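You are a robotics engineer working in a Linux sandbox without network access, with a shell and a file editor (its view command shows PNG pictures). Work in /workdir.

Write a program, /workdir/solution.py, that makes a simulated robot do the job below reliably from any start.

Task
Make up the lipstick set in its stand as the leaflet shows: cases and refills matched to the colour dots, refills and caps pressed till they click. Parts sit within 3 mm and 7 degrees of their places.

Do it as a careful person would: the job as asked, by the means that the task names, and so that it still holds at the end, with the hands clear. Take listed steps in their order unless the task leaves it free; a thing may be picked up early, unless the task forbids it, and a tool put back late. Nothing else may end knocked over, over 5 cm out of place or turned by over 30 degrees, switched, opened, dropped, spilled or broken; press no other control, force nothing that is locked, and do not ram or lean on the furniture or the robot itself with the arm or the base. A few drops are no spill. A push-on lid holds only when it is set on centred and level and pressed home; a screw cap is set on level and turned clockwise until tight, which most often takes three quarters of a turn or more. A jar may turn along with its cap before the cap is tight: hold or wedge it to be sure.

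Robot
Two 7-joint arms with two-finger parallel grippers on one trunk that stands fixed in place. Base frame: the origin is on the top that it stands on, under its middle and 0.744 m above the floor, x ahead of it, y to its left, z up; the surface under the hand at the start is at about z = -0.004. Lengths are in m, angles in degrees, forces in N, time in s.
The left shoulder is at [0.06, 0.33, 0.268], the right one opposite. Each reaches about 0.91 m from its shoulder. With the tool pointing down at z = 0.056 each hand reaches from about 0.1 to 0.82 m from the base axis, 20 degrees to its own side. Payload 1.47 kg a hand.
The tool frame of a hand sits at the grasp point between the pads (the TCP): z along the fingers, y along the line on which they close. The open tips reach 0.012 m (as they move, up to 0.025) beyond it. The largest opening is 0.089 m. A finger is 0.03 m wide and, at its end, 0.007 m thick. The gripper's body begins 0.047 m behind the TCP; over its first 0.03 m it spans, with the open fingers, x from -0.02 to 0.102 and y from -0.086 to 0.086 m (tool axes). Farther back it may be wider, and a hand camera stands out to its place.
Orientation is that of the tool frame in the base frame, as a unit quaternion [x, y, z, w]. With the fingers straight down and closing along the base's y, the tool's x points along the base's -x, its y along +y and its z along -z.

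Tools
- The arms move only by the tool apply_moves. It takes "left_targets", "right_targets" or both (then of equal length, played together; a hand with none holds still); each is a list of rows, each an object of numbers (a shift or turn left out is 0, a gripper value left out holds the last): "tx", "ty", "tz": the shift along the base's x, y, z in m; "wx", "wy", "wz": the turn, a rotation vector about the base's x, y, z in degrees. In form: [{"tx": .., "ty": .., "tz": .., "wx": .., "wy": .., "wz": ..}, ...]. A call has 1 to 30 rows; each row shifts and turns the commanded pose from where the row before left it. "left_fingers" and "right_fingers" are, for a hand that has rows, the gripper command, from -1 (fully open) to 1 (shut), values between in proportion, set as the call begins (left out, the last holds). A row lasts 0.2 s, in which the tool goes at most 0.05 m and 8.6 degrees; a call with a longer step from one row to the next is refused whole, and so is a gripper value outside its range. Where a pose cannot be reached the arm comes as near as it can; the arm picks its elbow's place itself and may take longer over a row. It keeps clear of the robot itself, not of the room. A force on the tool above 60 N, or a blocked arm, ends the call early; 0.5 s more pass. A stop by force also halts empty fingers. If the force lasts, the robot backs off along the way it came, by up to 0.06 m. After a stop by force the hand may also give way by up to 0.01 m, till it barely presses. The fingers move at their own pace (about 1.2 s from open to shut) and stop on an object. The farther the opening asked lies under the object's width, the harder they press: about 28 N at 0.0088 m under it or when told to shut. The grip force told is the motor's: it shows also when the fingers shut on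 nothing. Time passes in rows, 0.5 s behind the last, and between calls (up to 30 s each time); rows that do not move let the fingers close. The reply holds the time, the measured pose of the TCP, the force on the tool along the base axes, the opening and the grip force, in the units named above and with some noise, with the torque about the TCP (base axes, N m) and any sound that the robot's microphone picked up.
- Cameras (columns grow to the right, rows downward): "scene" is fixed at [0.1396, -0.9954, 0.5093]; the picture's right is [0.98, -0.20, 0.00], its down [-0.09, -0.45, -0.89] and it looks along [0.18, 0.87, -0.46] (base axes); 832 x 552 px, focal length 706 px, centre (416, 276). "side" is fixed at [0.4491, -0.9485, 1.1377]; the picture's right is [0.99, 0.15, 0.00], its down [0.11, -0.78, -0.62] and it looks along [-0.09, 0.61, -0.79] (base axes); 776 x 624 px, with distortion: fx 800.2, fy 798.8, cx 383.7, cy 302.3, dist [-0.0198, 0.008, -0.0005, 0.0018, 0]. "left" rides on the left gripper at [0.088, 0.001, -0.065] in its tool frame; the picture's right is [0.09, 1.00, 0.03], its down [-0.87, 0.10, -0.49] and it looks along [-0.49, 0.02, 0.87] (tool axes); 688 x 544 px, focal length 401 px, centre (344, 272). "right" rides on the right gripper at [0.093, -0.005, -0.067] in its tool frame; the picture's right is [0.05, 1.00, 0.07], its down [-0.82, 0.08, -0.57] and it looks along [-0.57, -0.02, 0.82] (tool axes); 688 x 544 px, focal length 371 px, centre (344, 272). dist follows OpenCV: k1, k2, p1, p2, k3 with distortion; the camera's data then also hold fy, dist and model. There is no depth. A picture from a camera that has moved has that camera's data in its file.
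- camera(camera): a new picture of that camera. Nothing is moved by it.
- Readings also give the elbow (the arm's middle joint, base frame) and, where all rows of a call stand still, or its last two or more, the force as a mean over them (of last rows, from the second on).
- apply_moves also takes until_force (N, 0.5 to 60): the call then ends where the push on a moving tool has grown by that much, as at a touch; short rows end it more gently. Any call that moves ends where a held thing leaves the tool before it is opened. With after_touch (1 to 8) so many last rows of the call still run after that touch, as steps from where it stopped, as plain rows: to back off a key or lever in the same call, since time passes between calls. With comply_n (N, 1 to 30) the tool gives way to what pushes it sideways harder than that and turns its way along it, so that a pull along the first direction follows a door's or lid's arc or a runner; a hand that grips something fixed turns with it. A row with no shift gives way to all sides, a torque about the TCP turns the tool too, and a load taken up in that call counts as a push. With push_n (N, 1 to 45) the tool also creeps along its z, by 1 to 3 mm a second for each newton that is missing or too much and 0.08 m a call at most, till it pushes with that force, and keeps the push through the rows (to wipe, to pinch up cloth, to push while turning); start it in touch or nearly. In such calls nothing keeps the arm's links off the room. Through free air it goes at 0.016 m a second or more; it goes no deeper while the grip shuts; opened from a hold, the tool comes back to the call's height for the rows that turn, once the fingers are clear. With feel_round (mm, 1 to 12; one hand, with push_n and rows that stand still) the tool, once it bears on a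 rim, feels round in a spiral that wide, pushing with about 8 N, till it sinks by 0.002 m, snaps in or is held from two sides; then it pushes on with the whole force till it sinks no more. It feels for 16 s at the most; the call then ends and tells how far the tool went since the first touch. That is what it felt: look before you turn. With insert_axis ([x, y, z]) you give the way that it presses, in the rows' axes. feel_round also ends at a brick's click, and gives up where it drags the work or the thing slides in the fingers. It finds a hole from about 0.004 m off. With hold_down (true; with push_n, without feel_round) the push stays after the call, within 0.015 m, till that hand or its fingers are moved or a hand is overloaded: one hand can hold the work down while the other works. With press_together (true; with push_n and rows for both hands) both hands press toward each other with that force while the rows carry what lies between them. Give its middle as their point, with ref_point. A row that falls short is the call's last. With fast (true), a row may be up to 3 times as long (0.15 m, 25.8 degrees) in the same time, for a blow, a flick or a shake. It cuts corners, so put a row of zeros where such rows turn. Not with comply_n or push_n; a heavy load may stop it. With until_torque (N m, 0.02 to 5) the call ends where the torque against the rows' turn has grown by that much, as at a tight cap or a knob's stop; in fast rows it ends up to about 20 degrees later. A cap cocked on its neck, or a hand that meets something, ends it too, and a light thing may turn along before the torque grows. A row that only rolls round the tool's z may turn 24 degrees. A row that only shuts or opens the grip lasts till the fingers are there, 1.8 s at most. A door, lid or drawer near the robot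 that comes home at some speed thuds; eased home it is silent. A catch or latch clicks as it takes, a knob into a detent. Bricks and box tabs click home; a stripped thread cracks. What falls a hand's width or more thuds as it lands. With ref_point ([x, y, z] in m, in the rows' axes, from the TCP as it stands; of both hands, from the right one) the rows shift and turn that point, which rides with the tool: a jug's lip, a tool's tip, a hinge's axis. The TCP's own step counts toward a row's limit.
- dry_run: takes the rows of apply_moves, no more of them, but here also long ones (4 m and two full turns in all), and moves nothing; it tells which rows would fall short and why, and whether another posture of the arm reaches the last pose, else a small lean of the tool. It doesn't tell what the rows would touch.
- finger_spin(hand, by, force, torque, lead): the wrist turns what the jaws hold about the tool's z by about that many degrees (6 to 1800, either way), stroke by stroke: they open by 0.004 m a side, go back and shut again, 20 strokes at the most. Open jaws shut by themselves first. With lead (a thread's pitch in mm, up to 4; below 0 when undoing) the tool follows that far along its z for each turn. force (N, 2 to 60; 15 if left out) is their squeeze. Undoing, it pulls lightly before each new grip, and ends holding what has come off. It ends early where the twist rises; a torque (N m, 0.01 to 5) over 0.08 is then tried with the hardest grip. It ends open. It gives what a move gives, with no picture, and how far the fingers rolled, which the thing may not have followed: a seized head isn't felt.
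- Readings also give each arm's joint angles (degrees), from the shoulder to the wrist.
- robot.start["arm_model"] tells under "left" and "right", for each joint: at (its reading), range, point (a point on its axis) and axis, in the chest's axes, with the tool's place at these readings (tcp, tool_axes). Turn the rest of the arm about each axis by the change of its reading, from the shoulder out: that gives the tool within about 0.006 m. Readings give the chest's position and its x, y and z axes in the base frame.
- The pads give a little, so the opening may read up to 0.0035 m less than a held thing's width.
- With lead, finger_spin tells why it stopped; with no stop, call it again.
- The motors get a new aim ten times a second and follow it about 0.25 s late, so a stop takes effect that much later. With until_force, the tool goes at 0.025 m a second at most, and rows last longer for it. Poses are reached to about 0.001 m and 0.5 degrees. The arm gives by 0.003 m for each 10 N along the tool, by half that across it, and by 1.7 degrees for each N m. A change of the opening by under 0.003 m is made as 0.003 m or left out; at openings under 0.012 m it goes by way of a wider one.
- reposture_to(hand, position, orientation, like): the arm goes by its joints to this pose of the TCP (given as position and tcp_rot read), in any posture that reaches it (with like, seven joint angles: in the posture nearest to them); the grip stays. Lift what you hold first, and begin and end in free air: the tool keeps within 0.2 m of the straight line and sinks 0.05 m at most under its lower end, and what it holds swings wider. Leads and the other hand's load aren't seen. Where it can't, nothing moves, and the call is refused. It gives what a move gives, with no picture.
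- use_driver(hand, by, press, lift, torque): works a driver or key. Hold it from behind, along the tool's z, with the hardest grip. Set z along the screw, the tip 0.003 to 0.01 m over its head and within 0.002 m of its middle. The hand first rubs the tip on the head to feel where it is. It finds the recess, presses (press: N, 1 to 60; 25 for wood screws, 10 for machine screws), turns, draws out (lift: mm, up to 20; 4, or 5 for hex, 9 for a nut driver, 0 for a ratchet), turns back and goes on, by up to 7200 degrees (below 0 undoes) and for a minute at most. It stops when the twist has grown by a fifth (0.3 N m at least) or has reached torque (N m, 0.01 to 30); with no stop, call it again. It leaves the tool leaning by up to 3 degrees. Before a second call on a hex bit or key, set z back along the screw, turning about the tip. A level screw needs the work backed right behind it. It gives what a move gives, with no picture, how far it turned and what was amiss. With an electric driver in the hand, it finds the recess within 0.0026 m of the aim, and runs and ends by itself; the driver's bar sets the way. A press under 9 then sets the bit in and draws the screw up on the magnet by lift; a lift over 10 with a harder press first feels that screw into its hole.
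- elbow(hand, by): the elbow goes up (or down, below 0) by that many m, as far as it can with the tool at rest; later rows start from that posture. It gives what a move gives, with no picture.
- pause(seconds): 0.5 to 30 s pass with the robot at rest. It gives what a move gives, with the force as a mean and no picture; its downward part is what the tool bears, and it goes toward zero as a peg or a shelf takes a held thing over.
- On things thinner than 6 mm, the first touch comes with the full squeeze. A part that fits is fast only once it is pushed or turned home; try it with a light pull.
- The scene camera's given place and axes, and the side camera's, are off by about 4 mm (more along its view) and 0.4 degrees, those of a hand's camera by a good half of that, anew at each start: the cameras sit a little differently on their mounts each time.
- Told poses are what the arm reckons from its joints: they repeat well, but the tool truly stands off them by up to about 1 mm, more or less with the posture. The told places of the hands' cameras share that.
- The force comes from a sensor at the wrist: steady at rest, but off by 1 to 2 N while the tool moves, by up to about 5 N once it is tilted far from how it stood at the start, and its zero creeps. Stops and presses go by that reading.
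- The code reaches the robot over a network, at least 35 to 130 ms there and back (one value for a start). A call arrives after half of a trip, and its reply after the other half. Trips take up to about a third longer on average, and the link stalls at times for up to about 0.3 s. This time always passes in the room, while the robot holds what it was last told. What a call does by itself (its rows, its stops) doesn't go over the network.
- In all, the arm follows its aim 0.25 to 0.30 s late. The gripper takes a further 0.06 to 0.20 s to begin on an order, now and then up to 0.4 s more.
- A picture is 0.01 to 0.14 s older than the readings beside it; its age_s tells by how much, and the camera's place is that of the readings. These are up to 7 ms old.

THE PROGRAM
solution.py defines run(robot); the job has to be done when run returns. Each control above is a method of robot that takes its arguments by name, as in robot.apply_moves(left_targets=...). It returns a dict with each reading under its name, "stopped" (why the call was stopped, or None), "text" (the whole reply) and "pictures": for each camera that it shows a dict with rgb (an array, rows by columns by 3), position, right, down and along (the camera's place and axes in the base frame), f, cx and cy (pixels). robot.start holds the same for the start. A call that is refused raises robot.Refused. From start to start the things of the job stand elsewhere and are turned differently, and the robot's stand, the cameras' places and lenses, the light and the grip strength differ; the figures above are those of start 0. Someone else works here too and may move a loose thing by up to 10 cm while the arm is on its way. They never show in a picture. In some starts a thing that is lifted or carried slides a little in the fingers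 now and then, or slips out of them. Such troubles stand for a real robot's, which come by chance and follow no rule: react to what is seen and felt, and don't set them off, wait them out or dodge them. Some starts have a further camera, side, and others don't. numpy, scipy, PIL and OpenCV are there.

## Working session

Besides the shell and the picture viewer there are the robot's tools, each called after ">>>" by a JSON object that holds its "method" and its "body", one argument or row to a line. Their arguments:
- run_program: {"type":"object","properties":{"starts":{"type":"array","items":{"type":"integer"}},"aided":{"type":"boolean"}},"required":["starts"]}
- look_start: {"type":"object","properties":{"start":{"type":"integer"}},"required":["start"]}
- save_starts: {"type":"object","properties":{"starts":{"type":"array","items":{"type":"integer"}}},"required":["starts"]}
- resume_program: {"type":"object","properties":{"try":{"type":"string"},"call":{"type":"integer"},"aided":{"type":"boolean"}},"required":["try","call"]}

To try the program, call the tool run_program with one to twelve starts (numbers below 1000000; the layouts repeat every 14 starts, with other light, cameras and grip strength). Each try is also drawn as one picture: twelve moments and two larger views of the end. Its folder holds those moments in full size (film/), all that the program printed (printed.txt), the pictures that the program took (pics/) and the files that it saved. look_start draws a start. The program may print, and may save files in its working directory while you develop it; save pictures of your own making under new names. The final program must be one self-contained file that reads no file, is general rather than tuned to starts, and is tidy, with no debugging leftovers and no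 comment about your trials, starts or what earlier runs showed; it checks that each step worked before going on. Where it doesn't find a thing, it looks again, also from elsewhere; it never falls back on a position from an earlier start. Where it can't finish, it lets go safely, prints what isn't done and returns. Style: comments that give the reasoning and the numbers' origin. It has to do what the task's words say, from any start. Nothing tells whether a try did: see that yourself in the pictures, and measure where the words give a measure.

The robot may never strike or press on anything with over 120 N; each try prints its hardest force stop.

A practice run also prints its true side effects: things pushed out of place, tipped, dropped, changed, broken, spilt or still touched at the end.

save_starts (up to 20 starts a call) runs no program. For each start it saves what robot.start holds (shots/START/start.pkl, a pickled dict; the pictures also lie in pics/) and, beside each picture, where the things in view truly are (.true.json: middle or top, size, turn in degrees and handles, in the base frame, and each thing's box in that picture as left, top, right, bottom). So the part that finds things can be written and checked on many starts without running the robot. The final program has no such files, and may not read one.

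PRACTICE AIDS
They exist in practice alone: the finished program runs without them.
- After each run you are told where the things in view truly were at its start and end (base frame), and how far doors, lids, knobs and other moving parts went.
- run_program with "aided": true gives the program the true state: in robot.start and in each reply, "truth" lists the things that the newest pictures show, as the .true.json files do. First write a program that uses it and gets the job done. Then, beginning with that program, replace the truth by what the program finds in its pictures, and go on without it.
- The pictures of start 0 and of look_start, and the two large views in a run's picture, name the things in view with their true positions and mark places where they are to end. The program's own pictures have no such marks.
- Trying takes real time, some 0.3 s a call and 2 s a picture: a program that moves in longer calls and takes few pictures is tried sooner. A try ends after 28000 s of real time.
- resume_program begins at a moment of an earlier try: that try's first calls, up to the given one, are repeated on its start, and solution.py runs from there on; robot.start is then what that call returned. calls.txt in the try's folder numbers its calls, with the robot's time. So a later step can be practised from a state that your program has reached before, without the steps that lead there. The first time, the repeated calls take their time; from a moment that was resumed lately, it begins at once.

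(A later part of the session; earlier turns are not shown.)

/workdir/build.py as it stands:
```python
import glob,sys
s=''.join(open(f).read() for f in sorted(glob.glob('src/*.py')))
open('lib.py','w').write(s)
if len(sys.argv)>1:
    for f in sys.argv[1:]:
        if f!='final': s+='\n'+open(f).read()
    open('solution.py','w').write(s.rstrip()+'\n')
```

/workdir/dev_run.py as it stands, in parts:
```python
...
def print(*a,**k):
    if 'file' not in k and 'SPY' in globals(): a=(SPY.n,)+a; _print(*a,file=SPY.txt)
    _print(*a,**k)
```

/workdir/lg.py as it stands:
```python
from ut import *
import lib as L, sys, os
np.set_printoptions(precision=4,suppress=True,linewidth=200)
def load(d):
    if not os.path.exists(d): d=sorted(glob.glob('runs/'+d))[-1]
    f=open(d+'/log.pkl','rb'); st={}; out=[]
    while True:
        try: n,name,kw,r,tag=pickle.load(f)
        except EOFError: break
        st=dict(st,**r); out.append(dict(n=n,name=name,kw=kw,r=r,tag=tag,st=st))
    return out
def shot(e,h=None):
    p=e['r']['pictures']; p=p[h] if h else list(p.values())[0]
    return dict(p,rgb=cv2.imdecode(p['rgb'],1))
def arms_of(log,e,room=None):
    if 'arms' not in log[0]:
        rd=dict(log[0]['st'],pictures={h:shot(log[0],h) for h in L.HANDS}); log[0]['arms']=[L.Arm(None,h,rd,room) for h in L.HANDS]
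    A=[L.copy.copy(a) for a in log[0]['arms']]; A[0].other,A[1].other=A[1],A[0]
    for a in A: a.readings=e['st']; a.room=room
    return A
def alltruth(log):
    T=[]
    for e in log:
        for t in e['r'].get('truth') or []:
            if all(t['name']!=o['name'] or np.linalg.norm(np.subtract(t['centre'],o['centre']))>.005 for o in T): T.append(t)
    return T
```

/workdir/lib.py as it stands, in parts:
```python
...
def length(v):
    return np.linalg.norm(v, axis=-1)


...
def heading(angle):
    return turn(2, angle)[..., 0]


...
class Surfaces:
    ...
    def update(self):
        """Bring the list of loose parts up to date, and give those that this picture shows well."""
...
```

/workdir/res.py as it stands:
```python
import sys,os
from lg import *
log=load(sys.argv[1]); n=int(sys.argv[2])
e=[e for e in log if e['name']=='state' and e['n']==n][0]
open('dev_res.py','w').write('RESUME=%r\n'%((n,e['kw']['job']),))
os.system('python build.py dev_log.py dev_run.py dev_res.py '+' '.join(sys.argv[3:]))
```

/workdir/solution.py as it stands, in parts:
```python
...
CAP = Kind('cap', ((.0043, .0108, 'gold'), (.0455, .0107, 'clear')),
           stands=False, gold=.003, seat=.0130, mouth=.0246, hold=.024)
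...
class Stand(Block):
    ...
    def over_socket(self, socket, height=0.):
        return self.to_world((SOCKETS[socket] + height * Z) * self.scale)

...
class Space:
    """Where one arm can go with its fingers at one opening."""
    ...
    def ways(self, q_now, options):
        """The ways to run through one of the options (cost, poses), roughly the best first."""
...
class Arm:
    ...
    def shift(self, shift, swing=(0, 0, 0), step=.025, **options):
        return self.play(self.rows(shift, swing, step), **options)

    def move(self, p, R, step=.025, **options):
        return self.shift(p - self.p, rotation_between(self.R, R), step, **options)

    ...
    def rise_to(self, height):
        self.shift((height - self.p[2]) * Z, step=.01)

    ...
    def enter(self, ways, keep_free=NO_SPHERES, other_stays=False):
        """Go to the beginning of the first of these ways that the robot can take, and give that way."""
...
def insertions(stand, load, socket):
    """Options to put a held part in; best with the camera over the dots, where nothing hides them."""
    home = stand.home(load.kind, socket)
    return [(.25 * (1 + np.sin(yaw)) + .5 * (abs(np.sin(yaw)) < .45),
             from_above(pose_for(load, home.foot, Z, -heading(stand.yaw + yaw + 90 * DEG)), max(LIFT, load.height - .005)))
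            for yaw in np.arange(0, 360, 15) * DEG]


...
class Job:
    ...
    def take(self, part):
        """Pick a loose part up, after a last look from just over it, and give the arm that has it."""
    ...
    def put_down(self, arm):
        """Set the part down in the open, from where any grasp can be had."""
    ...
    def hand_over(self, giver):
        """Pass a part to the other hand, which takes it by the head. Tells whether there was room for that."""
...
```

```bash
cd /workdir && python - <<'E'
from lg import *
for run in ('024_start3','026_start5'):
    log=load(run)
    print(run)
    last=None
    for e in log:
        T=e['r'].get('truth')
        if T and e['r'].get('pictures') and e['n']>330:
            s=[(t['name'].split()[-1],t['centre'],t['foot_top_z']) for t in T if t['tilt']<10 and t['name'].split()[-1] in('cap',)]
            if s and s!=last: print(e['n'],s); last=s
    for e in log[::-1]:
        T=e['r'].get('truth')
        if T and any('stand' in t['name'] for t in T):
            for t in T: print('  ',{k:v for k,v in t.items() if k!='box'})
            break
E
```

```text
024_start3
355 [('cap', [0.302, 0.199, 0.115], [0.093, 0.138])]
377 [('cap', [0.302, 0.199, 0.051], [0.029, 0.073])]
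405 [('cap', [0.302, 0.199, 0.051], [0.029, 0.073]), ('cap', [0.325, 0.234, 0.115], [0.092, 0.137])]
427 [('cap', [0.299, 0.2, 0.051], [0.029, 0.073]), ('cap', [0.321, 0.236, 0.052], [0.03, 0.075])]
455 [('cap', [0.28, 0.163, 0.115], [0.092, 0.137]), ('cap', [0.299, 0.2, 0.051], [0.029, 0.073]), ('cap', [0.321, 0.236, 0.052], [0.03, 0.075])]
476 [('cap', [0.28, 0.165, 0.051], [0.029, 0.073]), ('cap', [0.301, 0.202, 0.051], [0.029, 0.073]), ('cap', [0.323, 0.238, 0.052], [0.03, 0.075])]
503 [('cap', [0.28, 0.165, 0.051], [0.029, 0.073]), ('cap', [0.301, 0.202, 0.051], [0.029, 0.073]), ('cap', [0.255, 0.128, 0.116], [0.094, 0.139]), ('cap', [0.323, 0.238, 0.052], [0.03, 0.075])]
526 [('cap', [0.28, 0.165, 0.051], [0.029, 0.073]), ('cap', [0.301, 0.202, 0.051], [0.029, 0.073]), ('cap', [0.257, 0.13, 0.052], [0.03, 0.075]), ('cap', [0.323, 0.238, 0.052], [0.03, 0.075])]
   {'name': 'lipstick case', 'centre': [0.322, 0.237, 0.02], 'size': [0.02, 0.02, 0.039], 'yaw': 67.0, 'tilt': 0, 'foot_top_z': [0.001, 0.04]}
   {'name': 'lipstick case', 'centre': [0.301, 0.201, 0.02], 'size': [0.02, 0.02, 0.039], 'yaw': 72.0, 'tilt': 0, 'foot_top_z': [0.001, 0.04]}
   {'name': 'lipstick case', 'centre': [0.28, 0.165, 0.02], 'size': [0.02, 0.02, 0.039], 'yaw': 156.0, 'tilt': 0, 'foot_top_z': [0.001, 0.04]}
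   {'name': 'lipstick case', 'centre': [0.258, 0.129, 0.02], 'size': [0.02, 0.02, 0.039], 'yaw': -10.0, 'tilt': 0, 'foot_top_z': [0.001, 0.04]}
   {'name': 'lip brush', 'centre': [0.236, 0.092, 0.046], 'size': [0.011, 0.011, 0.09], 'yaw': 170.0, 'tilt': 0, 'foot_top_z': [0.001, 0.091]}
   {'name': 'lipstick refill', 'centre': [0.323, 0.237, 0.045], 'size': [0.013, 0.013, 0.045], 'yaw': -55.0, 'tilt': 0, 'foot_top_z': [0.023, 0.068]}
   {'name': 'clear lipstick cap', 'centre': [0.28, 0.165, 0.051], 'size': [0.021, 0.021, 0.044], 'yaw': -91.0, 'tilt': 0, 'foot_top_z': [0.029, 0.073]}
   {'name': 'lipstick refill', 'centre': [0.301, 0.201, 0.044], 'size': [0.013, 0.013, 0.045], 'yaw': 121.0, 'tilt': 0, 'foot_top_z': [0.021, 0.066]}
   {'name': 'clear lipstick cap', 'centre': [0.301, 0.201, 0.051], 'size': [0.021, 0.021, 0.044], 'yaw': 12.0, 'tilt': 0, 'foot_top_z': [0.029, 0.073]}
   {'name': 'lipstick refill', 'centre': [0.28, 0.165, 0.044], 'size': [0.013, 0.013, 0.045], 'yaw': 133.0, 'tilt': 0, 'foot_top_z': [0.021, 0.066]}
   {'name': 'clear lipstick cap', 'centre': [0.257, 0.129, 0.052], 'size': [0.021, 0.021, 0.044], 'yaw': 91.0, 'tilt': 0, 'foot_top_z': [0.03, 0.075]}
   {'name': 'lipstick refill', 'centre': [0.207, 0.248, -0.002], 'size': [0.013, 0.013, 0.045], 'yaw': 108.0, 'tilt': 90, 'foot_top_z': [-0.009, 0.005]}
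   {'name': 'clear lipstick cap', 'centre': [0.323, 0.237, 0.052], 'size': [0.021, 0.021, 0.044], 'yaw': -91.0, 'tilt': 0, 'foot_top_z': [0.03, 0.075]}
   {'name': 'lipstick stand', 'centre': [0.274, 0.17, 0.003], 'size': [0.215, 0.065, 0.024], 'yaw': -121.0, 'tilt': 0, 'foot_top_z': [-0.009, 0.016]}
   {'name': 'refill holder', 'centre': [0.293, -0.063, -0.001], 'size': [0.206, 0.042, 0.015], 'yaw': -79.0, 'tilt': 0, 'foot_top_z': [-0.009, 0.006]}
   {'name': 'lipstick leaflet', 'centre': [0.581, 0.153, 0.124], 'size': [0.419, 0.192, 0.265], 'yaw': -87.0, 'tilt': 0, 'foot_top_z': [-0.009, 0.256]}
026_start5
346 [('cap', [0.34, 0.069, 0.119], [0.097, 0.142])]
359 [('cap', [0.34, 0.068, 0.057], [0.035, 0.079])]
381 [('cap', [0.34, 0.069, 0.057], [0.035, 0.079])]
402 [('cap', [0.339, 0.069, 0.057], [0.035, 0.079])]
423 [('cap', [0.34, 0.069, 0.057], [0.035, 0.079])]
444 [('cap', [0.339, 0.068, 0.057], [0.035, 0.079])]
   {'name': 'lipstick case', 'centre': [0.349, 0.11, 0.026], 'size': [0.02, 0.02, 0.039], 'yaw': -45.0, 'tilt': 0, 'foot_top_z': [0.007, 0.046]}
   {'name': 'lipstick case', 'centre': [0.34, 0.068, 0.026], 'size': [0.02, 0.02, 0.039], 'yaw': -9.0, 'tilt': 0, 'foot_top_z': [0.007, 0.046]}
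   {'name': 'lipstick case', 'centre': [0.332, 0.027, 0.026], 'size': [0.02, 0.02, 0.039], 'yaw': 26.0, 'tilt': 0, 'foot_top_z': [0.007, 0.046]}
   {'name': 'lipstick case', 'centre': [0.323, -0.014, 0.026], 'size': [0.02, 0.02, 0.039], 'yaw': 73.0, 'tilt': 0, 'foot_top_z': [0.007, 0.046]}
   {'name': 'lip brush', 'centre': [0.237, -0.292, 0.047], 'size': [0.011, 0.011, 0.089], 'yaw': -177.0, 'tilt': 0, 'foot_top_z': [0.002, 0.092]}
   {'name': 'lipstick refill', 'centre': [0.349, 0.11, 0.05], 'size': [0.012, 0.012, 0.045], 'yaw': 4.0, 'tilt': 0, 'foot_top_z': [0.028, 0.072]}
   {'name': 'clear lipstick cap', 'centre': [0.34, 0.068, 0.057], 'size': [0.021, 0.021, 0.044], 'yaw': 21.0, 'tilt': 0, 'foot_top_z': [0.035, 0.079]}
   {'name': 'lipstick refill', 'centre': [0.34, 0.068, 0.05], 'size': [0.012, 0.012, 0.045], 'yaw': -8.0, 'tilt': 0, 'foot_top_z': [0.028, 0.072]}
   {'name': 'clear lipstick cap', 'centre': [0.3, 0.207, 0.008], 'size': [0.021, 0.021, 0.044], 'yaw': 171.0, 'tilt': 90, 'foot_top_z': [-0.002, 0.019]}
   {'name': 'lipstick refill', 'centre': [0.332, 0.027, 0.05], 'size': [0.012, 0.012, 0.045], 'yaw': 5.0, 'tilt': 0, 'foot_top_z': [0.028, 0.072]}
   {'name': 'clear lipstick cap', 'centre': [0.422, 0.147, 0.008], 'size': [0.021, 0.021, 0.044], 'yaw': -59.0, 'tilt': 90, 'foot_top_z': [-0.002, 0.019]}
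   {'name': 'lipstick refill', 'centre': [0.323, -0.014, 0.05], 'size': [0.012, 0.012, 0.045], 'yaw': -11.0, 'tilt': 0, 'foot_top_z': [0.028, 0.072]}
   {'name': 'clear lipstick cap', 'centre': [0.425, 0.249, 0.008], 'size': [0.021, 0.021, 0.044], 'yaw': 126.0, 'tilt': 90, 'foot_top_z': [-0.002, 0.019]}
   {'name': 'lipstick stand', 'centre': [0.325, 0.031, 0.01], 'size': [0.214, 0.065, 0.024], 'yaw': -102.0, 'tilt': 0, 'foot_top_z': [-0.002, 0.022]}
   {'name': 'lipstick leaflet', 'centre': [0.636, 0.004, 0.126], 'size': [0.405, 0.186, 0.256], 'yaw': -89.0, 'tilt': 0, 'foot_top_z': [-0.002, 0.253]}
   {'name': 'refill holder', 'centre': [0.201, -0.218, 0.005], 'size': [0.205, 0.042, 0.015], 'yaw': -64.0, 'tilt': 0, 'foot_top_z': [-0.002, 0.013]}
```

```bash
cd /workdir && ./sl 024_start3 407 421 260; ./sl 024_start3 457 471 260; ./sl 024_start3 505 519 200
```

```text
407 r [ -0.2 0.1 -38.5] {uf: 5.0} -> [324.4 237.5 102.8] F [0.4, 0.2, 0.0] w 0.0213 
408 r [ 0.3 0.2 -5.6] {uf: 4.0} -> [324.6 237.3 97.2] F [0.4, -0.1, -0.2] w 0.0213 
409 r [ 0.1 0.4 -20.4] {uf: 4.0} -> [325.5 238.3 89.4] F [0.4, 0.3, 0.8] w 0.0213 ["stopped in row 7 (right hand): the force on the tool changed by as much as was asked; the commanded pose now lies on the row's line, as far along as the tool got"]
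410 r {'feel_round': 4, 'push_n': 9, 'insert_axis': [0, 0, -1]} -> [321. 237.7 79.5] F [0.1, -0.3, 1.2] w 0.0213 ['the right tool went since the first touch: [-0.0045, -0.0011, -0.0099]', 'stopped in row 3 (right hand): it sank and bears again, or is held from
[409-410] sink right True 0s
411 r [-0.5 -1.2 -3.4] {} -> [320.9 237.3 79.4] F [0.3, 0.0, 4.2] w 0.0213 
412 r [-0.4 -1. -3.4] {} -> [321.3 237.7 79.2] F [-0.3, -0.3, 9.5] w 0.0213 
413 r [-0.6 -1.2 -3.4] {} -> [321.4 237.7 79.1] F [-0.1, -0.4, 12.8] w 0.0213 
414 r [-0.7 -1.2 -3.4] {} -> [321.2 237.6 79. ] F [0.1, -0.5, 16.5] w 0.0213 
415 r [-0.6 -1.2 -3.4] {} -> [321.1 237.7 78.8] F [0.6, -0.6, 21.3] w 0.0213 
416 r [-0.5 -1.2 -3.4] {} -> [321. 237.7 78.8] F [0.4, -0.9, 24.8] w 0.0213 
417 r [-0.5 -1.2 -3.4] {} -> [321.1 237.8 78.7] F [0.8, 0.8, 27.9] w 0.0213 
418 r [-0.5 -1.3 -3.4] {} -> [320.9 237.9 77.6] F [0.7, 0.5, 31.2] w 0.0213 
419 r [-0.4 -1.3 -3.4] {} -> [320.5 236.8 74.2] F [0.8, 1.3, 30.6] w 0.0213 
420 r [ 4.9 10.9 25.1] {} -> [321. 237.3 75. ] F [0.0, -0.2, 1.7] w 0.0213 
[411-420] press right False 0s
421 r {f: 0.3} -> [321. 237.2 73.9] F [0.4, 0.2, 0.1] w 0.0312 
457 r [ -0.3 0.3 -38.8] {uf: 5.0} -> [277.9 165.3 102.8] F [0.6, -0.1, -0.3] w 0.0213 
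458 r [-0.8 0.9 -6.6] {uf: 4.0} -> [277.3 166.3 96.5] F [0.6, 0.2, -0.3] w 0.0213 
459 r [ -0.2 -0.1 -20.6] {uf: 4.0} -> [277.3 166.8 89. ] F [0.5, 0.0, 0.0] w 0.0213 ["stopped in row 6 (right hand): the force on the tool changed by as much as was asked; the commanded pose now lies on the row's line, as far along as the tool got"]
460 r {'feel_round': 4, 'push_n': 9, 'insert_axis': [0, 0, -1]} -> [280.4 165. 77.9] F [0.1, -0.2, 0.7] w 0.0213 ['the right tool went since the first touch: [0.0029, -0.0024, -0.0112]', 'stopped in row 3 (right hand): it sank and bears again, or is held from 
[459-460] sink right True 0s
461 r [-0.5 -1.2 -2.9] {} -> [280.2 165. 77.8] F [0.3, -0.2, 5.0] w 0.0213 
462 r [-0.4 -1.2 -2.9] {} -> [280.3 165.3 77.7] F [0.7, 0.0, 8.8] w 0.0213 
463 r [-0.5 -1.3 -2.9] {} -> [280.4 165. 77.6] F [-0.5, 0.2, 13.2] w 0.0213 
464 r [-0.5 -1.2 -2.9] {} -> [280.6 165.5 77.5] F [0.2, -0.2, 16.8] w 0.0213 
465 r [-0.6 -1.4 -2.9] {} -> [280.5 165.1 77.5] F [0.0, 0.0, 21.2] w 0.0213 
466 r [-0.6 -1.2 -2.9] {} -> [280.3 164.9 77.4] F [0.1, -0.1, 25.5] w 0.0213 
467 r [-0.5 -1.1 -2.9] {} -> [279.9 165.3 77.1] F [-0.1, -0.2, 29.7] w 0.0213 
468 r [-0.3 -1.3 -2.9] {} -> [280.1 164.8 76. ] F [-0.3, 0.4, 31.6] w 0.0213 
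469 r [-0.4 -1.1 -2.9] {} -> [279.9 164.2 72.9] F [0.2, 1.6, 31.1] w 0.0213 
470 r [ 4.2 11.2 21.1] {} -> [280.2 164.9 73.3] F [-0.2, -1.3, 3.7] w 0.0213 
[461-470] press right False 0s
471 r {f: 0.3} -> [280.2 165. 73.4] F [0.4, 0.2, -0.2] w 0.0312 
505 r [ -0.3 -0.1 -42. ] {uf: 5.0} -> [258. 128.7 98.5] F [0.8, -0.1, -0.2] w 0.0213 
506 r [-0.6 -0.1 -6. ] {uf: 4.0} -> [257.7 128.1 92.6] F [0.4, 0.3, 0.0] w 0.0213 
507 r [ -0.3 0.5 -20.4] {uf: 4.0} -> [257.8 128.8 76.7] F [0.5, 0.0, 0.6] w 0.0213 ["stopped in row 10 (right hand): the force on the tool changed by as much as was asked; the commanded pose now lies 
[507-507] sink right True 0s
508 r [-0.5 -1.1 -2.7] {} -> [257.8 128. 76.5] F [0.5, -0.1, 5.0] w 0.0213 
509 r [-0.5 -0.7 -2.7] {} -> [257.4 128.4 76.4] F [0.1, -0.2, 8.3] w 0.0213 
510 r [-0.3 -0.9 -2.7] {} -> [257.5 128.3 76.3] F [0.0, -0.6, 13.0] w 0.0213 
511 r [-0.4 -0.9 -2.7] {} -> [257.5 128.7 76.2] F [0.5, -1.1, 16.3] w 0.0213 
512 r [-0.4 -1.1 -2.7] {} -> [257.8 128.9 76.1] F [0.2, -1.2, 21.1] w 0.0213 
513 r [-0.5 -1.2 -2.7] {} -> [257.6 128.7 76. ] F [0.6, 0.1, 23.0] w 0.0213 
514 r [-0.4 -1.1 -2.7] {} -> [257.8 128.8 75.9] F [0.1, -0.6, 28.0] w 0.0213 
515 r [-0.5 -1.1 -2.7] {} -> [257.6 129.1 75.7] F [0.3, 0.0, 30.7] w 0.0213 
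516 r [-0.4 -1.3 -2.7] {} -> [257.6 128.4 73.8] F [1.3, 0.6, 30.8] w 0.0213 
517 r [-0.4 -0.9 -2.7] {} -> [257.3 127.7 71.3] F [1.0, 1.1, 31.0] w 0.0213 
518 r [ 4.3 10.5 21.3] {} -> [257.6 128.3 72. ] F [0.5, 0.0, 0.7] w 0.0213 
[508-518] press right False 0s
519 r {f: 0.3} -> [257.4 128.6 72. ] F [0.6, 0.3, -0.3] w 0.0312 
```

```bash
cd /workdir && for r in 027_start5 028_start5 029_start5; do echo == $r; cat runs/$r/printed.txt | cut -c1-220 | head -50; awk '/^def run\(robot\):/{n++} n>=2' runs/$r/solution.py | tail -n +11; done
```

```text
== 027_start5
[(' case', [0.34, 0.067, 0.026], 0), ('k cap', [0.339, 0.067, 0.057], 0), ('efill', [0.34, 0.067, 0.05], 0)]
pull [-0.1, 0.0, -0.3]
[(' case', [0.34, 0.067, 0.032], 0), ('k cap', [0.339, 0.067, 0.069], 0), ('efill', [0.34, 0.067, 0.056], 0)]
[0.3378, 0.0668, 0.0848] [-1.1, -0.1, 6.3] []
pull [0.0, 0.1, -0.2]
[(' case', [0.34, 0.067, 0.026], 0), ('k cap', [0.34, 0.067, 0.07], 0), ('efill', [0.34, 0.067, 0.05], 0)]
[0.338, 0.0669, 0.0848] [-1.0, 0.6, 9.9] []
pull [-0.1, -0.3, -0.3]
[(' case', [0.34, 0.067, 0.026], 0), ('k cap', [0.339, 0.067, 0.07], 0), ('efill', [0.34, 0.067, 0.05], 0)]
[0.3376, 0.067, 0.0848] [-1.1, 0.4, 15.0] []
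pull [0.0, 0.0, -0.3]
[(' case', [0.339, 0.068, 0.026], 0), ('k cap', [0.339, 0.067, 0.069], 0), ('efill', [0.339, 0.068, 0.05], 0)]
[0.3379, 0.0668, 0.0847] [-2.2, 1.0, 20.0] []
pull [0.0, -0.1, -0.3]
[(' case', [0.339, 0.068, 0.026], 0), ('k cap', [0.339, 0.067, 0.069], 0), ('efill', [0.339, 0.068, 0.05], 0)]
[0.3382, 0.0668, 0.0844] [-2.1, 1.4, 26.9] []
pull [0.0, -0.1, -0.5]
[(' case', [0.34, 0.067, 0.031], 1), ('k cap', [0.339, 0.068, 0.069], 0), ('efill', [0.339, 0.067, 0.054], 1)]
    look()
    mv(.085-st['left_position'][2]); mv(0,2,1); pull()
    for F in (6,10,14,18,24):
        s=np.array([-.8,.7,-2.4])*F/4000
        r=robot.apply_moves(left_targets=[dict(zip(('tx','ty','tz'),s/5))]*5); print(r['left_position'],r['left_contact_force'],[l for l in r['text'].split('\n') if 'heard' in l])
        robot.apply_moves(left_targets=[dict(zip(('tx','ty','tz'),-s/5))]*5); pull()
== 028_start5
[(' case', 0.026, 0), ('k cap', 0.057, 0), ('efill', 0.05, 0)]
[{'name': 'lipstick case', 'centre': [0.339, 0.068, 0.026], 'size': [0.02, 0.02, 0.039], 'yaw': -11.0, 'tilt': 0, 'foot_top_z': [0.007, 0.046]}, {'name': 'clear lipstick cap', 'centre': [0.338, 0.068, 0.057], 'size': [0.
pull [0.0, -0.3, -0.6][(' case', 0.034, 2), ('k cap', 0.07, 1), ('efill', 0.057, 2)]
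pull [-0.1, -0.2, -0.8][(' case', 0.034, 2), ('k cap', 0.069, 1), ('efill', 0.057, 2)]
[0.3404, 0.0688, 0.0854] [0.5, -0.7, 10.4] []
pull [0.0, -0.3, -0.6][(' case', 0.034, 4), ('k cap', 0.066, 1), ('efill', 0.058, 4)]
[0.3403, 0.0692, 0.0837] [-2.9, 2.3, 38.7] []
pull [0.1, 0.0, -0.5][(' case', 0.034, 3), ('k cap', 0.065, 0), ('efill', 0.058, 3)]
[0.3407, 0.0684, 0.0832] [-3.0, 2.8, 45.6] []
pull [-0.1, -0.2, -0.5][(' case', 0.033, 2), ('k cap', 0.064, 2), ('efill', 0.057, 2)]
[0.341, 0.0677, 0.0801] [-1.6, 1.5, 46.2] []
pull [0.3, -0.2, -0.5][(' case', 0.033, 1), ('k cap', 0.064, 2), ('efill', 0.057, 1)]
[0.3393, 0.069, 0.0679] [0.2, -0.9, 39.2] []
pull [0.2, 0.0, -0.7][(' case', 0.031, 4), ('k cap', 0.064, 1), ('efill', 0.055, 4)]
        mv(.012); print('pull',st['left_contact_force'],end=''); look(); mv(-.012)
    r=look(); print([t for t in r['truth'] if abs(t['centre'][0]-.34)<.02 and abs(t['centre'][1]-.068)<.02])
    mv(0,2,.3); mv(.085-st['left_position'][2]); mv(0,2,1); pull(); pull()
    for F in (10,30,36,42,50):
        s=np.array([-.8,.7,-2.4])*F/4000; z=st['left_position'][2]
        r=robot.apply_moves(left_targets=[dict(zip(('tx','ty','tz'),s/10))]*10); print(r['left_position'],r['left_contact_force'],[l for l in r['text'].split('\n') if 'heard' in l])
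        s[2]-=r['left_position'][2]-z
        robot.apply_moves(left_targets=[dict(zip(('tx','ty','tz'),-s/5))]*5); pull()
== 029_start5
[('case', [0.34, 0.067, 0.026], 0), ('cap', [0.339, 0.066, 0.057], 0)]
0 0 [0.3406 0.0672 0.0839] [-2.6, 2.3, 33.2][('case', [0.341, 0.067, 0.026], 1), ('cap', [0.341, 0.067, 0.057], 1)]
0.7 0 [0.3365 0.0713 0.0843] [-0.3, 0.5, 5.3][('case', [0.341, 0.067, 0.026], 0), ('cap', [0.341, 0.067, 0.057], 0)]
0 0.7 [0.3407 0.0681 0.084 ] [-1.9, 1.0, 32.3][('case', [0.339, 0.068, 0.026], 1), ('cap', [0.34, 0.067, 0.057], 1)]
-0.7 0 [0.3403 0.0677 0.0943] [-1.3, 1.6, 32.3][('case', [0.339, 0.068, 0.026], 0), ('cap', [0.34, 0.067, 0.067], 2)]
0 -0.7 [0.3387 0.0692 0.0834] [-0.4, -0.4, 18.0][('case', [0.339, 0.068, 0.027], 1), ('cap', [0.34, 0.067, 0.057], 1)]
1.2 1.2 [0.341  0.0691 0.0834] [-2.1, 1.4, 26.9][('case', [0.34, 0.068, 0.027], 1), ('cap', [0.341, 0.068, 0.057], 1)]
-1.2 1.2 [0.3386 0.0699 0.0867] [2.5, -1.2, 15.0][('case', [0.339, 0.068, 0.028], 1), ('cap', [0.339, 0.069, 0.061], 1)]
-1.2 -1.2 [0.3388 0.0689 0.0927] [0.3, 1.3, 19.7][('case', [0.339, 0.067, 0.027], 1), ('cap', [0.339, 0.066, 0.066], 1)]
1.2 -1.2 [0.3397 0.0682 0.0836] [0.7, 0.4, 15.3][('case', [0.341, 0.066, 0.026], 0), ('cap', [0.342, 0.066, 0.057], 0)]
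    P=lambda:np.array(st['left_position'])
    mv(np.array([.3392,.067,.085])-P()); mv(0*Z,2,1); T=look()
    c=P()+np.subtract(T['case']['centre'],T['cap']['centre'])*[1,1,0]
    for dx,dy in ((0,0),(.7,0),(0,.7),(-.7,0),(0,-.7),(1.2,1.2),(-1.2,1.2),(-1.2,-1.2),(1.2,-1.2)):
        mv(.02*Z); g=c+np.array([dx,dy,0])/1000; mv(g+.014*Z-P()); mv(g+.003*Z-P(),until_force=4); mv(-.01*Z,until_force=3)
        s=np.array([-.8,.7,-2.4])*30/4000; z=P()[2]
        h=mv(s,10); print(dx,dy,P(),st['left_contact_force'],end=''); s[2]-=P()[2]-z
        mv(-s); look()
        if h: mv(.02*Z); look(); break
```

```bash
cd /workdir && cat > x_ref.py <<'E'
def run(robot):
    st=dict(robot.start); np.set_printoptions(precision=4,suppress=True)
    P=lambda:np.array(st['left_position'])
    def look(show=True):
        r=robot.camera(camera='left')
        T={t['name'].split()[-1]:t for t in r['truth'] if length((t['centre']-P())[:2])<.012}
        if show: print([(k,t['centre'],t['foot_top_z'],t['tilt'],t['yaw']) for k,t in T.items() if k in('case','cap')])
        return T,r['truth']
    def mv(d,n=5,f=None,wz=0,**k):
        r=robot.apply_moves(left_targets=[dict(zip(('tx','ty','tz'),np.array(d)/n),wz=wz/n)]*n,**({} if f is None else dict(left_fingers=f)),**k); st.update(r)
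        if 'heard' in r['text']: print([l for l in r['text'].split('\n') if 'heard' in l],r['left_contact_force']); return True
    mv(np.array([.3392,.067,.085])-P()); mv(0*Z,2,1); T,all_=look()
    off=(P()-T['cap']['centre'])*[1,1,0]
    for i in (2,3,1,0):
        mv((.135-P()[2])*Z,10); _,all_=look(False)
        cases=[t['centre'] for t in all_ if 'case' in t['name']]
        g=np.r_[(cases[i]+off)[:2],.085]
        mv(g+.05*Z-P()); mv(g+.03*Z-P(),until_force=4); mv(g+.014*Z-P(),until_force=4)
        for k in range(4):
            T,_=look(False); d=np.subtract(T['case']['centre'],T['cap']['centre'])*[1,1,0]
            mv(d*.8); mv(-.02*Z,14,until_force=3)
            if P()[2]<.09: break
            mv(.003*Z)
        print('case',i+1,k,P(),end=' '); look()
        if P()[2]>.09: continue
        s=np.array([-.8,.7,-2.4])*30/4000; z=P()[2]
        h=mv(s,10); print(P(),st['left_contact_force'],end=''); s[2]-=P()[2]-z
        mv(-s); look()
        if h: mv(.012*Z); look(); break
E
python build.py x_ref.py
```

```text
(no output)
```

>>> {"method": "resume_program", "body": {
  "try": "026_start5",
  "call": 355,
  "aided": true
}}

```text
start 5: the program crashed; ended at 613 s after 31 calls; force stops 0; side effects: lip cap is still touched; picture: runs/030_start5/film.png
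truly, at the start (base frame, m): lipstick case middle [0.185, 0.135, 0.017], turned 117.0 degrees; lipstick case middle [0.2, 0.39, 0.017], turned -148.0 degrees; lipstick case middle [0.325, 0.3, 0.017], turned 37.0 degrees; lipstick case middle [0.453, 0.392, 0.017], turned 129.0 degrees; lip brush middle [0.237, -0.292, 0.047], turned -177.0 degrees; lipstick refill middle [0.382, -0.32, 0.004], turned 140.0 degrees; clear lipstick cap middle [0.242, 0.149, 0.008], turned 114.0 degrees; lipstick refill middle [0.425, -0.253, 0.004], turned 29.0 degrees; clear lipstick cap middle [0.3, 0.207, 0.008], turned 171.0 degrees; lipstick refill middle [0.335, -0.352, 0.004], turned 62.0 degrees; clear lipstick cap middle [0.422, 0.147, 0.008], turned -59.0 degrees; lipstick refill middle [0.419, -0.182, 0.004], turned -92.0 degrees; clear lipstick cap middle [0.425, 0.249, 0.008], turned 126.0 degrees; lipstick stand middle [0.32, 0.033, 0.01], turned -101.0 degrees; lipstick leaflet middle [0.636, 0.004, 0.126], turned -89.0 degrees; refill holder middle [0.201, -0.218, 0.005], turned -64.0 degrees
truly, at the end (base frame, m): lipstick case middle [0.343, 0.085, 0.026], turned -45.0 degrees; lipstick case middle [0.528, -0.046, 0.007], turned -22.0 degrees; lipstick case middle [0.324, 0.005, 0.026], turned 18.0 degrees; lipstick case middle [0.314, -0.037, 0.027], turned 73.0 degrees; lip brush middle [0.237, -0.292, 0.047], turned -177.0 degrees; lipstick refill middle [0.343, 0.085, 0.05], turned 2.0 degrees; clear lipstick cap middle [0.321, -0.023, 0.084], turned 24.0 degrees; lipstick refill middle [0.519, -0.068, 0.007], turned -22.0 degrees; clear lipstick cap middle [0.3, 0.207, 0.008], turned 171.0 degrees; lipstick refill middle [0.324, 0.005, 0.05], turned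 -6.0 degrees; clear lipstick cap middle [0.422, 0.147, 0.008], turned -59.0 degrees; lipstick refill middle [0.314, -0.037, 0.05], turned -12.0 degrees; clear lipstick cap middle [0.425, 0.249, 0.008], turned 126.0 degrees; lipstick stand middle [0.317, 0.007, 0.01], turned -103.0 degrees; refill holder middle [0.201, -0.218, 0.005], turned -64.0 degrees; lipstick leaflet middle [0.636, 0.004, 0.126], turned -89.0 degrees
[('case', [0.34, 0.067, 0.026], [0.007, 0.046], 0, -11.0), ('cap', [0.339, 0.066, 0.057], [0.035, 0.079], 0, 19.0)]
case 3 3 [0.3341 0.0313 0.1028] [('case', [0.334, 0.031, 0.041], [0.022, 0.061], 0, -16.0), ('cap', [0.334, 0.031, 0.075], [0.053, 0.097], 0, 19.0)]
Traceback (most recent call last):
  File "solution.py", line 1851, in run
    T,_=look(False); d=np.subtract(T['case']['centre'],T['cap']['centre'])*[1,1,0]
                                   ~^^^^^^^^
KeyError: 'case'
```

```bash
cd /workdir && cat > x_ref.py <<'E'
def run(robot):
    st=dict(robot.start); np.set_printoptions(precision=4,suppress=True)
    P=lambda:np.array(st['left_position'])
    def look(show=True):
        r=robot.camera(camera='left')
        T={t['name'].split()[-1]:t for t in r['truth'] if length((t['centre']-P())[:2])<.012}
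        if show: print([(k,t['centre'],t['foot_top_z'],t['tilt'],t['yaw']) for k,t in T.items() if k in('case','cap')])
        return T,r['truth']
    def mv(d,n=5,f=None,wz=0,**k):
        r=robot.apply_moves(left_targets=[dict(zip(('tx','ty','tz'),np.array(d)/n),wz=wz/n)]*n,**({} if f is None else dict(left_fingers=f)),**k); st.update(r)
        if 'heard' in r['text']: print([l for l in r['text'].split('\n') if 'heard' in l],r['left_contact_force']); return True
    T,all_=look()
    off=(P()-T['cap']['centre'])*[1,1,0]
    for i in (1,2,3,0):
        if i!=1: mv((.135-P()[2])*Z,10)
        _,all_=look(False)
        cases=[t['centre'] for t in all_ if 'case' in t['name']]
        g=np.r_[(cases[i]+off)[:2],.085]
        if i!=1: mv(g+.05*Z-P()); mv(g+.03*Z-P(),until_force=4); mv(g+.014*Z-P(),until_force=4)
        for k in range(5):
            T,_=look(False); d=np.subtract(T['case']['centre'],T['cap']['centre'])*[1,1,0]
            mv(d*.8); mv(-.02*Z,20,until_force=2.5)
            if P()[2]<.089: break
            print('  rim',P(),d); mv(.003*Z)
        print('case',i+1,k,P(),end=' '); look()
        if P()[2]>.089: continue
        s=np.array([-.8,.7,-2.4])*4/4000; z=P()[2]
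        h=mv(s,5); print(P(),st['left_contact_force']); s[2]-=P()[2]-z
        mv(-s); mv(.013*Z); T,_=look()
        for k in range(4):
            if T['case']['centre'][2]<.028: break
            mv(.002*heading(k*1.6),2); mv(-.002*heading(k*1.6),2); T,_=look(False)
        else: print('stuck'); break
E
python build.py x_ref.py
```

```text
(no output)
```

>>> {"method": "resume_program", "body": {
  "try": "026_start5",
  "call": 350,
  "aided": true
}}

```text
start 5: the program ran to its end; ended at 628 s after 49 calls; force stops 0; side effects: lip cap is still touched; picture: runs/031_start5/film.png
truly, at the start (base frame, m): lipstick case middle [0.185, 0.135, 0.017], turned 117.0 degrees; lipstick case middle [0.2, 0.39, 0.017], turned -148.0 degrees; lipstick case middle [0.325, 0.3, 0.017], turned 37.0 degrees; lipstick case middle [0.453, 0.392, 0.017], turned 129.0 degrees; lip brush middle [0.237, -0.292, 0.047], turned -177.0 degrees; lipstick refill middle [0.382, -0.32, 0.004], turned 140.0 degrees; clear lipstick cap middle [0.242, 0.149, 0.008], turned 114.0 degrees; lipstick refill middle [0.425, -0.253, 0.004], turned 29.0 degrees; clear lipstick cap middle [0.3, 0.207, 0.008], turned 171.0 degrees; lipstick refill middle [0.335, -0.352, 0.004], turned 62.0 degrees; clear lipstick cap middle [0.422, 0.147, 0.008], turned -59.0 degrees; lipstick refill middle [0.419, -0.182, 0.004], turned -92.0 degrees; clear lipstick cap middle [0.425, 0.249, 0.008], turned 126.0 degrees; lipstick stand middle [0.32, 0.033, 0.01], turned -101.0 degrees; lipstick leaflet middle [0.636, 0.004, 0.126], turned -89.0 degrees; refill holder middle [0.201, -0.218, 0.005], turned -64.0 degrees
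truly, at the end (base frame, m): lipstick case middle [0.346, 0.11, 0.026], turned -42.0 degrees; lipstick case middle [0.338, 0.069, 0.026], turned -9.0 degrees; lipstick case middle [0.329, 0.028, 0.026], turned 27.0 degrees; lipstick case middle [0.32, -0.013, 0.026], turned 76.0 degrees; lip brush middle [0.237, -0.292, 0.047], turned -177.0 degrees; lipstick refill middle [0.346, 0.11, 0.05], turned 5.0 degrees; clear lipstick cap middle [0.347, 0.109, 0.071], turned 19.0 degrees; lipstick refill middle [0.338, 0.069, 0.05], turned -9.0 degrees; clear lipstick cap middle [0.3, 0.207, 0.008], turned 171.0 degrees; lipstick refill middle [0.329, 0.028, 0.05], turned 3.0 degrees; clear lipstick cap middle [0.422, 0.147, 0.008], turned -59.0 degrees; lipstick refill middle [0.32, -0.013, 0.05], turned -9.0 degrees; clear lipstick cap middle [0.425, 0.249, 0.008], turned 126.0 degrees; lipstick stand middle [0.322, 0.031, 0.01], turned -102.0 degrees; lipstick leaflet middle [0.636, 0.004, 0.126], turned -89.0 degrees; refill holder middle [0.201, -0.218, 0.005], turned -64.0 degrees
[('case', [0.338, 0.069, 0.026], [0.007, 0.046], 0, -9.0), ('cap', [0.34, 0.069, 0.074], [0.051, 0.096], 2, 20.0)]
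case 2 0 [0.3376 0.0693 0.0827] [('case', [0.338, 0.069, 0.026], [0.007, 0.046], 0, -9.0), ('cap', [0.339, 0.069, 0.057], [0.035, 0.08], 2, 20.0)]
[0.3376 0.0692 0.0825] [0.4, 0.5, 4.1]
[('case', [0.338, 0.069, 0.026], [0.007, 0.046], 0, -9.0), ('cap', [0.339, 0.069, 0.069], [0.047, 0.092], 2, 20.0)]
case 3 0 [0.3282 0.0287 0.0828] [('case', [0.329, 0.028, 0.027], [0.007, 0.046], 0, 27.0), ('cap', [0.33, 0.029, 0.057], [0.035, 0.08], 2, 20.0)]
[0.3282 0.0284 0.0826] [0.5, 0.2, 4.1]
[('case', [0.329, 0.028, 0.026], [0.007, 0.046], 0, 27.0), ('cap', [0.33, 0.029, 0.069], [0.047, 0.092], 2, 20.0)]
case 4 0 [ 0.3184 -0.0128  0.083 ] [('case', [0.32, -0.013, 0.026], [0.007, 0.046], 0, 75.0), ('cap', [0.32, -0.013, 0.057], [0.035, 0.08], 2, 19.0)]
[ 0.3186 -0.0125  0.0828] [-0.1, -0.7, 3.3]
[('case', [0.32, -0.013, 0.026], [0.007, 0.046], 0, 76.0), ('cap', [0.32, -0.013, 0.07], [0.047, 0.092], 2, 19.0)]
case 1 0 [0.3459 0.1088 0.0842] [('case', [0.347, 0.109, 0.027], [0.007, 0.046], 1, -43.0), ('cap', [0.347, 0.109, 0.059], [0.036, 0.081], 2, 19.0)]
[0.3455 0.1089 0.0839] [0.5, 0.6, 3.7]
[('case', [0.346, 0.11, 0.026], [0.007, 0.046], 0, -42.0), ('cap', [0.347, 0.109, 0.071], [0.048, 0.093], 2, 19.0)]
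```

```bash
cd /workdir && grep STATE runs/026_start5/log.txt | tail -12; cat > x_pair.py <<'E'
def resumed(job):
    room=job.room
    def probe(arm):
        def look():
            r=SPY.camera(camera=arm.hand)
            caps=[t for t in r['truth'] if t['name'].endswith('cap')]; cases=[t for t in r['truth'] if t['name'].endswith('case')]
            near=lambda T:min(T,key=lambda t:length((t['centre']-arm.p)[:2]))
            return near(caps),near(cases)
        space = Space(room, arm.hand, arm.load.width+.01, without=[room.stand.over_socket(1)])
        (over, R), (p,_) = arm.enter(space.ways(arm.q, insertions(room.stand, arm.load, 1))).poses
        zs={}
        for s in range(4):
            d=room.stand.over_socket(s)-room.stand.over_socket(1)
            arm.move(over+d,R)
            for h in (.038,.016):
                cap,case=look(); arm.move(np.r_[(arm.p+np.subtract(case['centre'],cap['centre']))[:2],p[2]+h],R,until_force=4)
            for k in range(5):
                cap,case=look(); arm.shift(.8*np.subtract(case['centre'],cap['centre'])*[1,1,0]); arm.shift(-.024*Z,step=.001,until_force=2.5)
                if arm.p[2]<p[2]+.005: break
                arm.shift(.003*Z)
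            zs[s]=arm.p[2]; cap,case=look(); print('socket',s,k,round((arm.p[2]-p[2])*1000,1),cap['foot_top_z'],case['centre'])
            arm.shift(.013*Z)
            for k in range(6):
                if look()[1]['centre'][2]<.028: break
                arm.shift(.002*heading(k*1.6)); arm.shift(-.002*heading(k*1.6))
            arm.rise_to(over[2])
        job.put_down(arm); room.loose.pop()
    arm=next(a for a in job.arms if a.load)
    job.put_down(arm); done=[room.loose[-1]]
    for part in [p for p in room.loose if p.kind is CAP and p not in done]:
        print('cap at',part.middle)
        arm=job.take(part); job.hand_over(arm); n=len(room.loose)
        pop=room.loose; room.loose=type('L',(list,),{'pop':lambda s:None})(pop)
        probe(arm.other)
E
python res.py 026_start5 339 x_pair.py && tail -5 solution.py | cut -c1-150
```

```text
STATE 264 choose
STATE 273 deliver
STATE 287 insert
STATE 301 press_home
STATE 314 choose
STATE 325 deliver
STATE 339 insert
STATE 355 press_home
STATE 378 press_home
STATE 399 press_home
STATE 420 press_home
STATE 441 press_home
    for part in [p for p in room.loose if p.kind is CAP and p not in done]:
        print('cap at',part.middle)
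        arm=job.take(part); job.hand_over(arm); n=len(room.loose)
        pop=room.loose; room.loose=type('L',(list,),{'pop':lambda s:None})(pop)
        probe(arm.other)
```

>>> {"method": "resume_program", "body": {
  "try": "026_start5",
  "call": 339,
  "aided": true
}}

```text
start 5: the program ran to its end; ended at 886 s after 290 calls; force stops 0; side effects: none; picture: runs/032_start5/film.png
truly, at the start (base frame, m): lipstick case middle [0.185, 0.135, 0.017], turned 117.0 degrees; lipstick case middle [0.2, 0.39, 0.017], turned -148.0 degrees; lipstick case middle [0.325, 0.3, 0.017], turned 37.0 degrees; lipstick case middle [0.453, 0.392, 0.017], turned 129.0 degrees; lip brush middle [0.237, -0.292, 0.047], turned -177.0 degrees; lipstick refill middle [0.382, -0.32, 0.004], turned 140.0 degrees; clear lipstick cap middle [0.242, 0.149, 0.008], turned 114.0 degrees; lipstick refill middle [0.425, -0.253, 0.004], turned 29.0 degrees; clear lipstick cap middle [0.3, 0.207, 0.008], turned 171.0 degrees; lipstick refill middle [0.335, -0.352, 0.004], turned 62.0 degrees; clear lipstick cap middle [0.422, 0.147, 0.008], turned -59.0 degrees; lipstick refill middle [0.419, -0.182, 0.004], turned -92.0 degrees; clear lipstick cap middle [0.425, 0.249, 0.008], turned 126.0 degrees; lipstick stand middle [0.32, 0.033, 0.01], turned -101.0 degrees; lipstick leaflet middle [0.636, 0.004, 0.126], turned -89.0 degrees; refill holder middle [0.201, -0.218, 0.005], turned -64.0 degrees
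truly, at the end (base frame, m): lipstick case middle [0.347, 0.11, 0.026], turned -41.0 degrees; lipstick case middle [0.339, 0.068, 0.026], turned -9.0 degrees; lipstick case middle [0.33, 0.028, 0.026], turned 26.0 degrees; lipstick case middle [0.321, -0.013, 0.026], turned 75.0 degrees; lip brush middle [0.237, -0.292, 0.047], turned -177.0 degrees; lipstick refill middle [0.347, 0.11, 0.05], turned 6.0 degrees; clear lipstick cap middle [0.426, -0.05, 0.02], turned 46.0 degrees; lipstick refill middle [0.339, 0.068, 0.05], turned -9.0 degrees; clear lipstick cap middle [0.202, -0.05, 0.02], turned 47.0 degrees; lipstick refill middle [0.33, 0.028, 0.05], turned 1.0 degrees; clear lipstick cap middle [0.374, -0.15, 0.02], turned 180.0 degrees; lipstick refill middle [0.321, -0.013, 0.05], turned -10.0 degrees; clear lipstick cap middle [0.2, 0.05, 0.02], turned 136.0 degrees; lipstick stand middle [0.323, 0.031, 0.01], turned -102.0 degrees; refill holder middle [0.201, -0.218, 0.005], turned -64.0 degrees; lipstick leaflet middle [0.636, 0.004, 0.126], turned -89.0 degrees
348 cap at [0.4237 0.2489 0.0062]
386 socket 0 0 0.2 [0.035, 0.079] [0.347, 0.11, 0.026]
398 socket 1 0 0.5 [0.035, 0.079] [0.338, 0.069, 0.026]
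414 socket 2 1 0.4 [0.035, 0.079] [0.33, 0.028, 0.026]
426 socket 3 0 1.5 [0.036, 0.081] [0.32, -0.013, 0.026]
435 cap at [0.4226 0.1479 0.0062]
492 socket 0 4 9.6 [0.041, 0.086] [0.347, 0.11, 0.03]
504 socket 1 0 3.0 [0.035, 0.08] [0.338, 0.069, 0.027]
516 socket 2 0 4.1 [0.036, 0.081] [0.33, 0.028, 0.026]
528 socket 3 0 3.1 [0.035, 0.08] [0.321, -0.013, 0.027]
538 cap at [0.2989 0.2065 0.0062]
577 socket 0 0 1.7 [0.035, 0.079] [0.347, 0.11, 0.026]
589 socket 1 0 3.5 [0.036, 0.081] [0.339, 0.069, 0.026]
601 socket 2 0 1.9 [0.035, 0.079] [0.33, 0.028, 0.026]
613 socket 3 0 1.7 [0.035, 0.079] [0.321, -0.013, 0.027]
622 end 885.5 cpu 11 calls 622
```

```bash
cd /workdir && cat > x_ref.py <<'E'
def run(robot):
    st=dict(robot.start); np.set_printoptions(precision=4,suppress=True)
    P=lambda:np.array(st['left_position'])
    def look(tag=''):
        r=robot.camera(camera='left')
        T={t['name'].split()[-1]:t for t in r['truth'] if length((t['centre']-P())[:2])<.012}
        print(tag,P(),st['left_contact_force'],st['left_grip_width'],[(k,t['centre'],t['tilt'],t['yaw']) for k,t in T.items() if k in('case','cap')])
        return T
    def mv(d,n=5,f=None,wz=0,**k):
        r=robot.apply_moves(left_targets=[dict(zip(('tx','ty','tz'),np.array(d)/n),wz=wz/n)]*n,**({} if f is None else dict(left_fingers=f)),**k); st.update(r)
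        if 'heard' in r['text']: print([l for l in r['text'].split('\n') if 'heard' in l],r['left_contact_force']); return True
    mv(np.array([.3392,.067,.085])-P()); mv(0*Z,2,1); look('grip')
    mv(.01*Z,2); look('up10')
    st.update(robot.pause(seconds=3)); look('wait')
    mv(0*Z,3,wz=20); look('twist')
    mv(0*Z,3,wz=-20); look('back')
    for k in range(4):
        mv(.002*heading(k*1.57),2); look('side'); mv(-.002*heading(k*1.57),2)
    mv(.004*Z,2); look('up14')
    for dx,dy in ((1.5,0),(0,1.5),(-1.5,0),(0,-1.5)):
        mv(-.008*Z,until_force=4); mv(-.02*Z,10,until_force=4); mv(np.array([dx,dy,0])/1000); look('down')
        mv(.013*Z,3); look('up13'); mv(-np.array([dx,dy,0])/1000); look('centre')
E
python build.py x_ref.py
```

```text
(no output)
```

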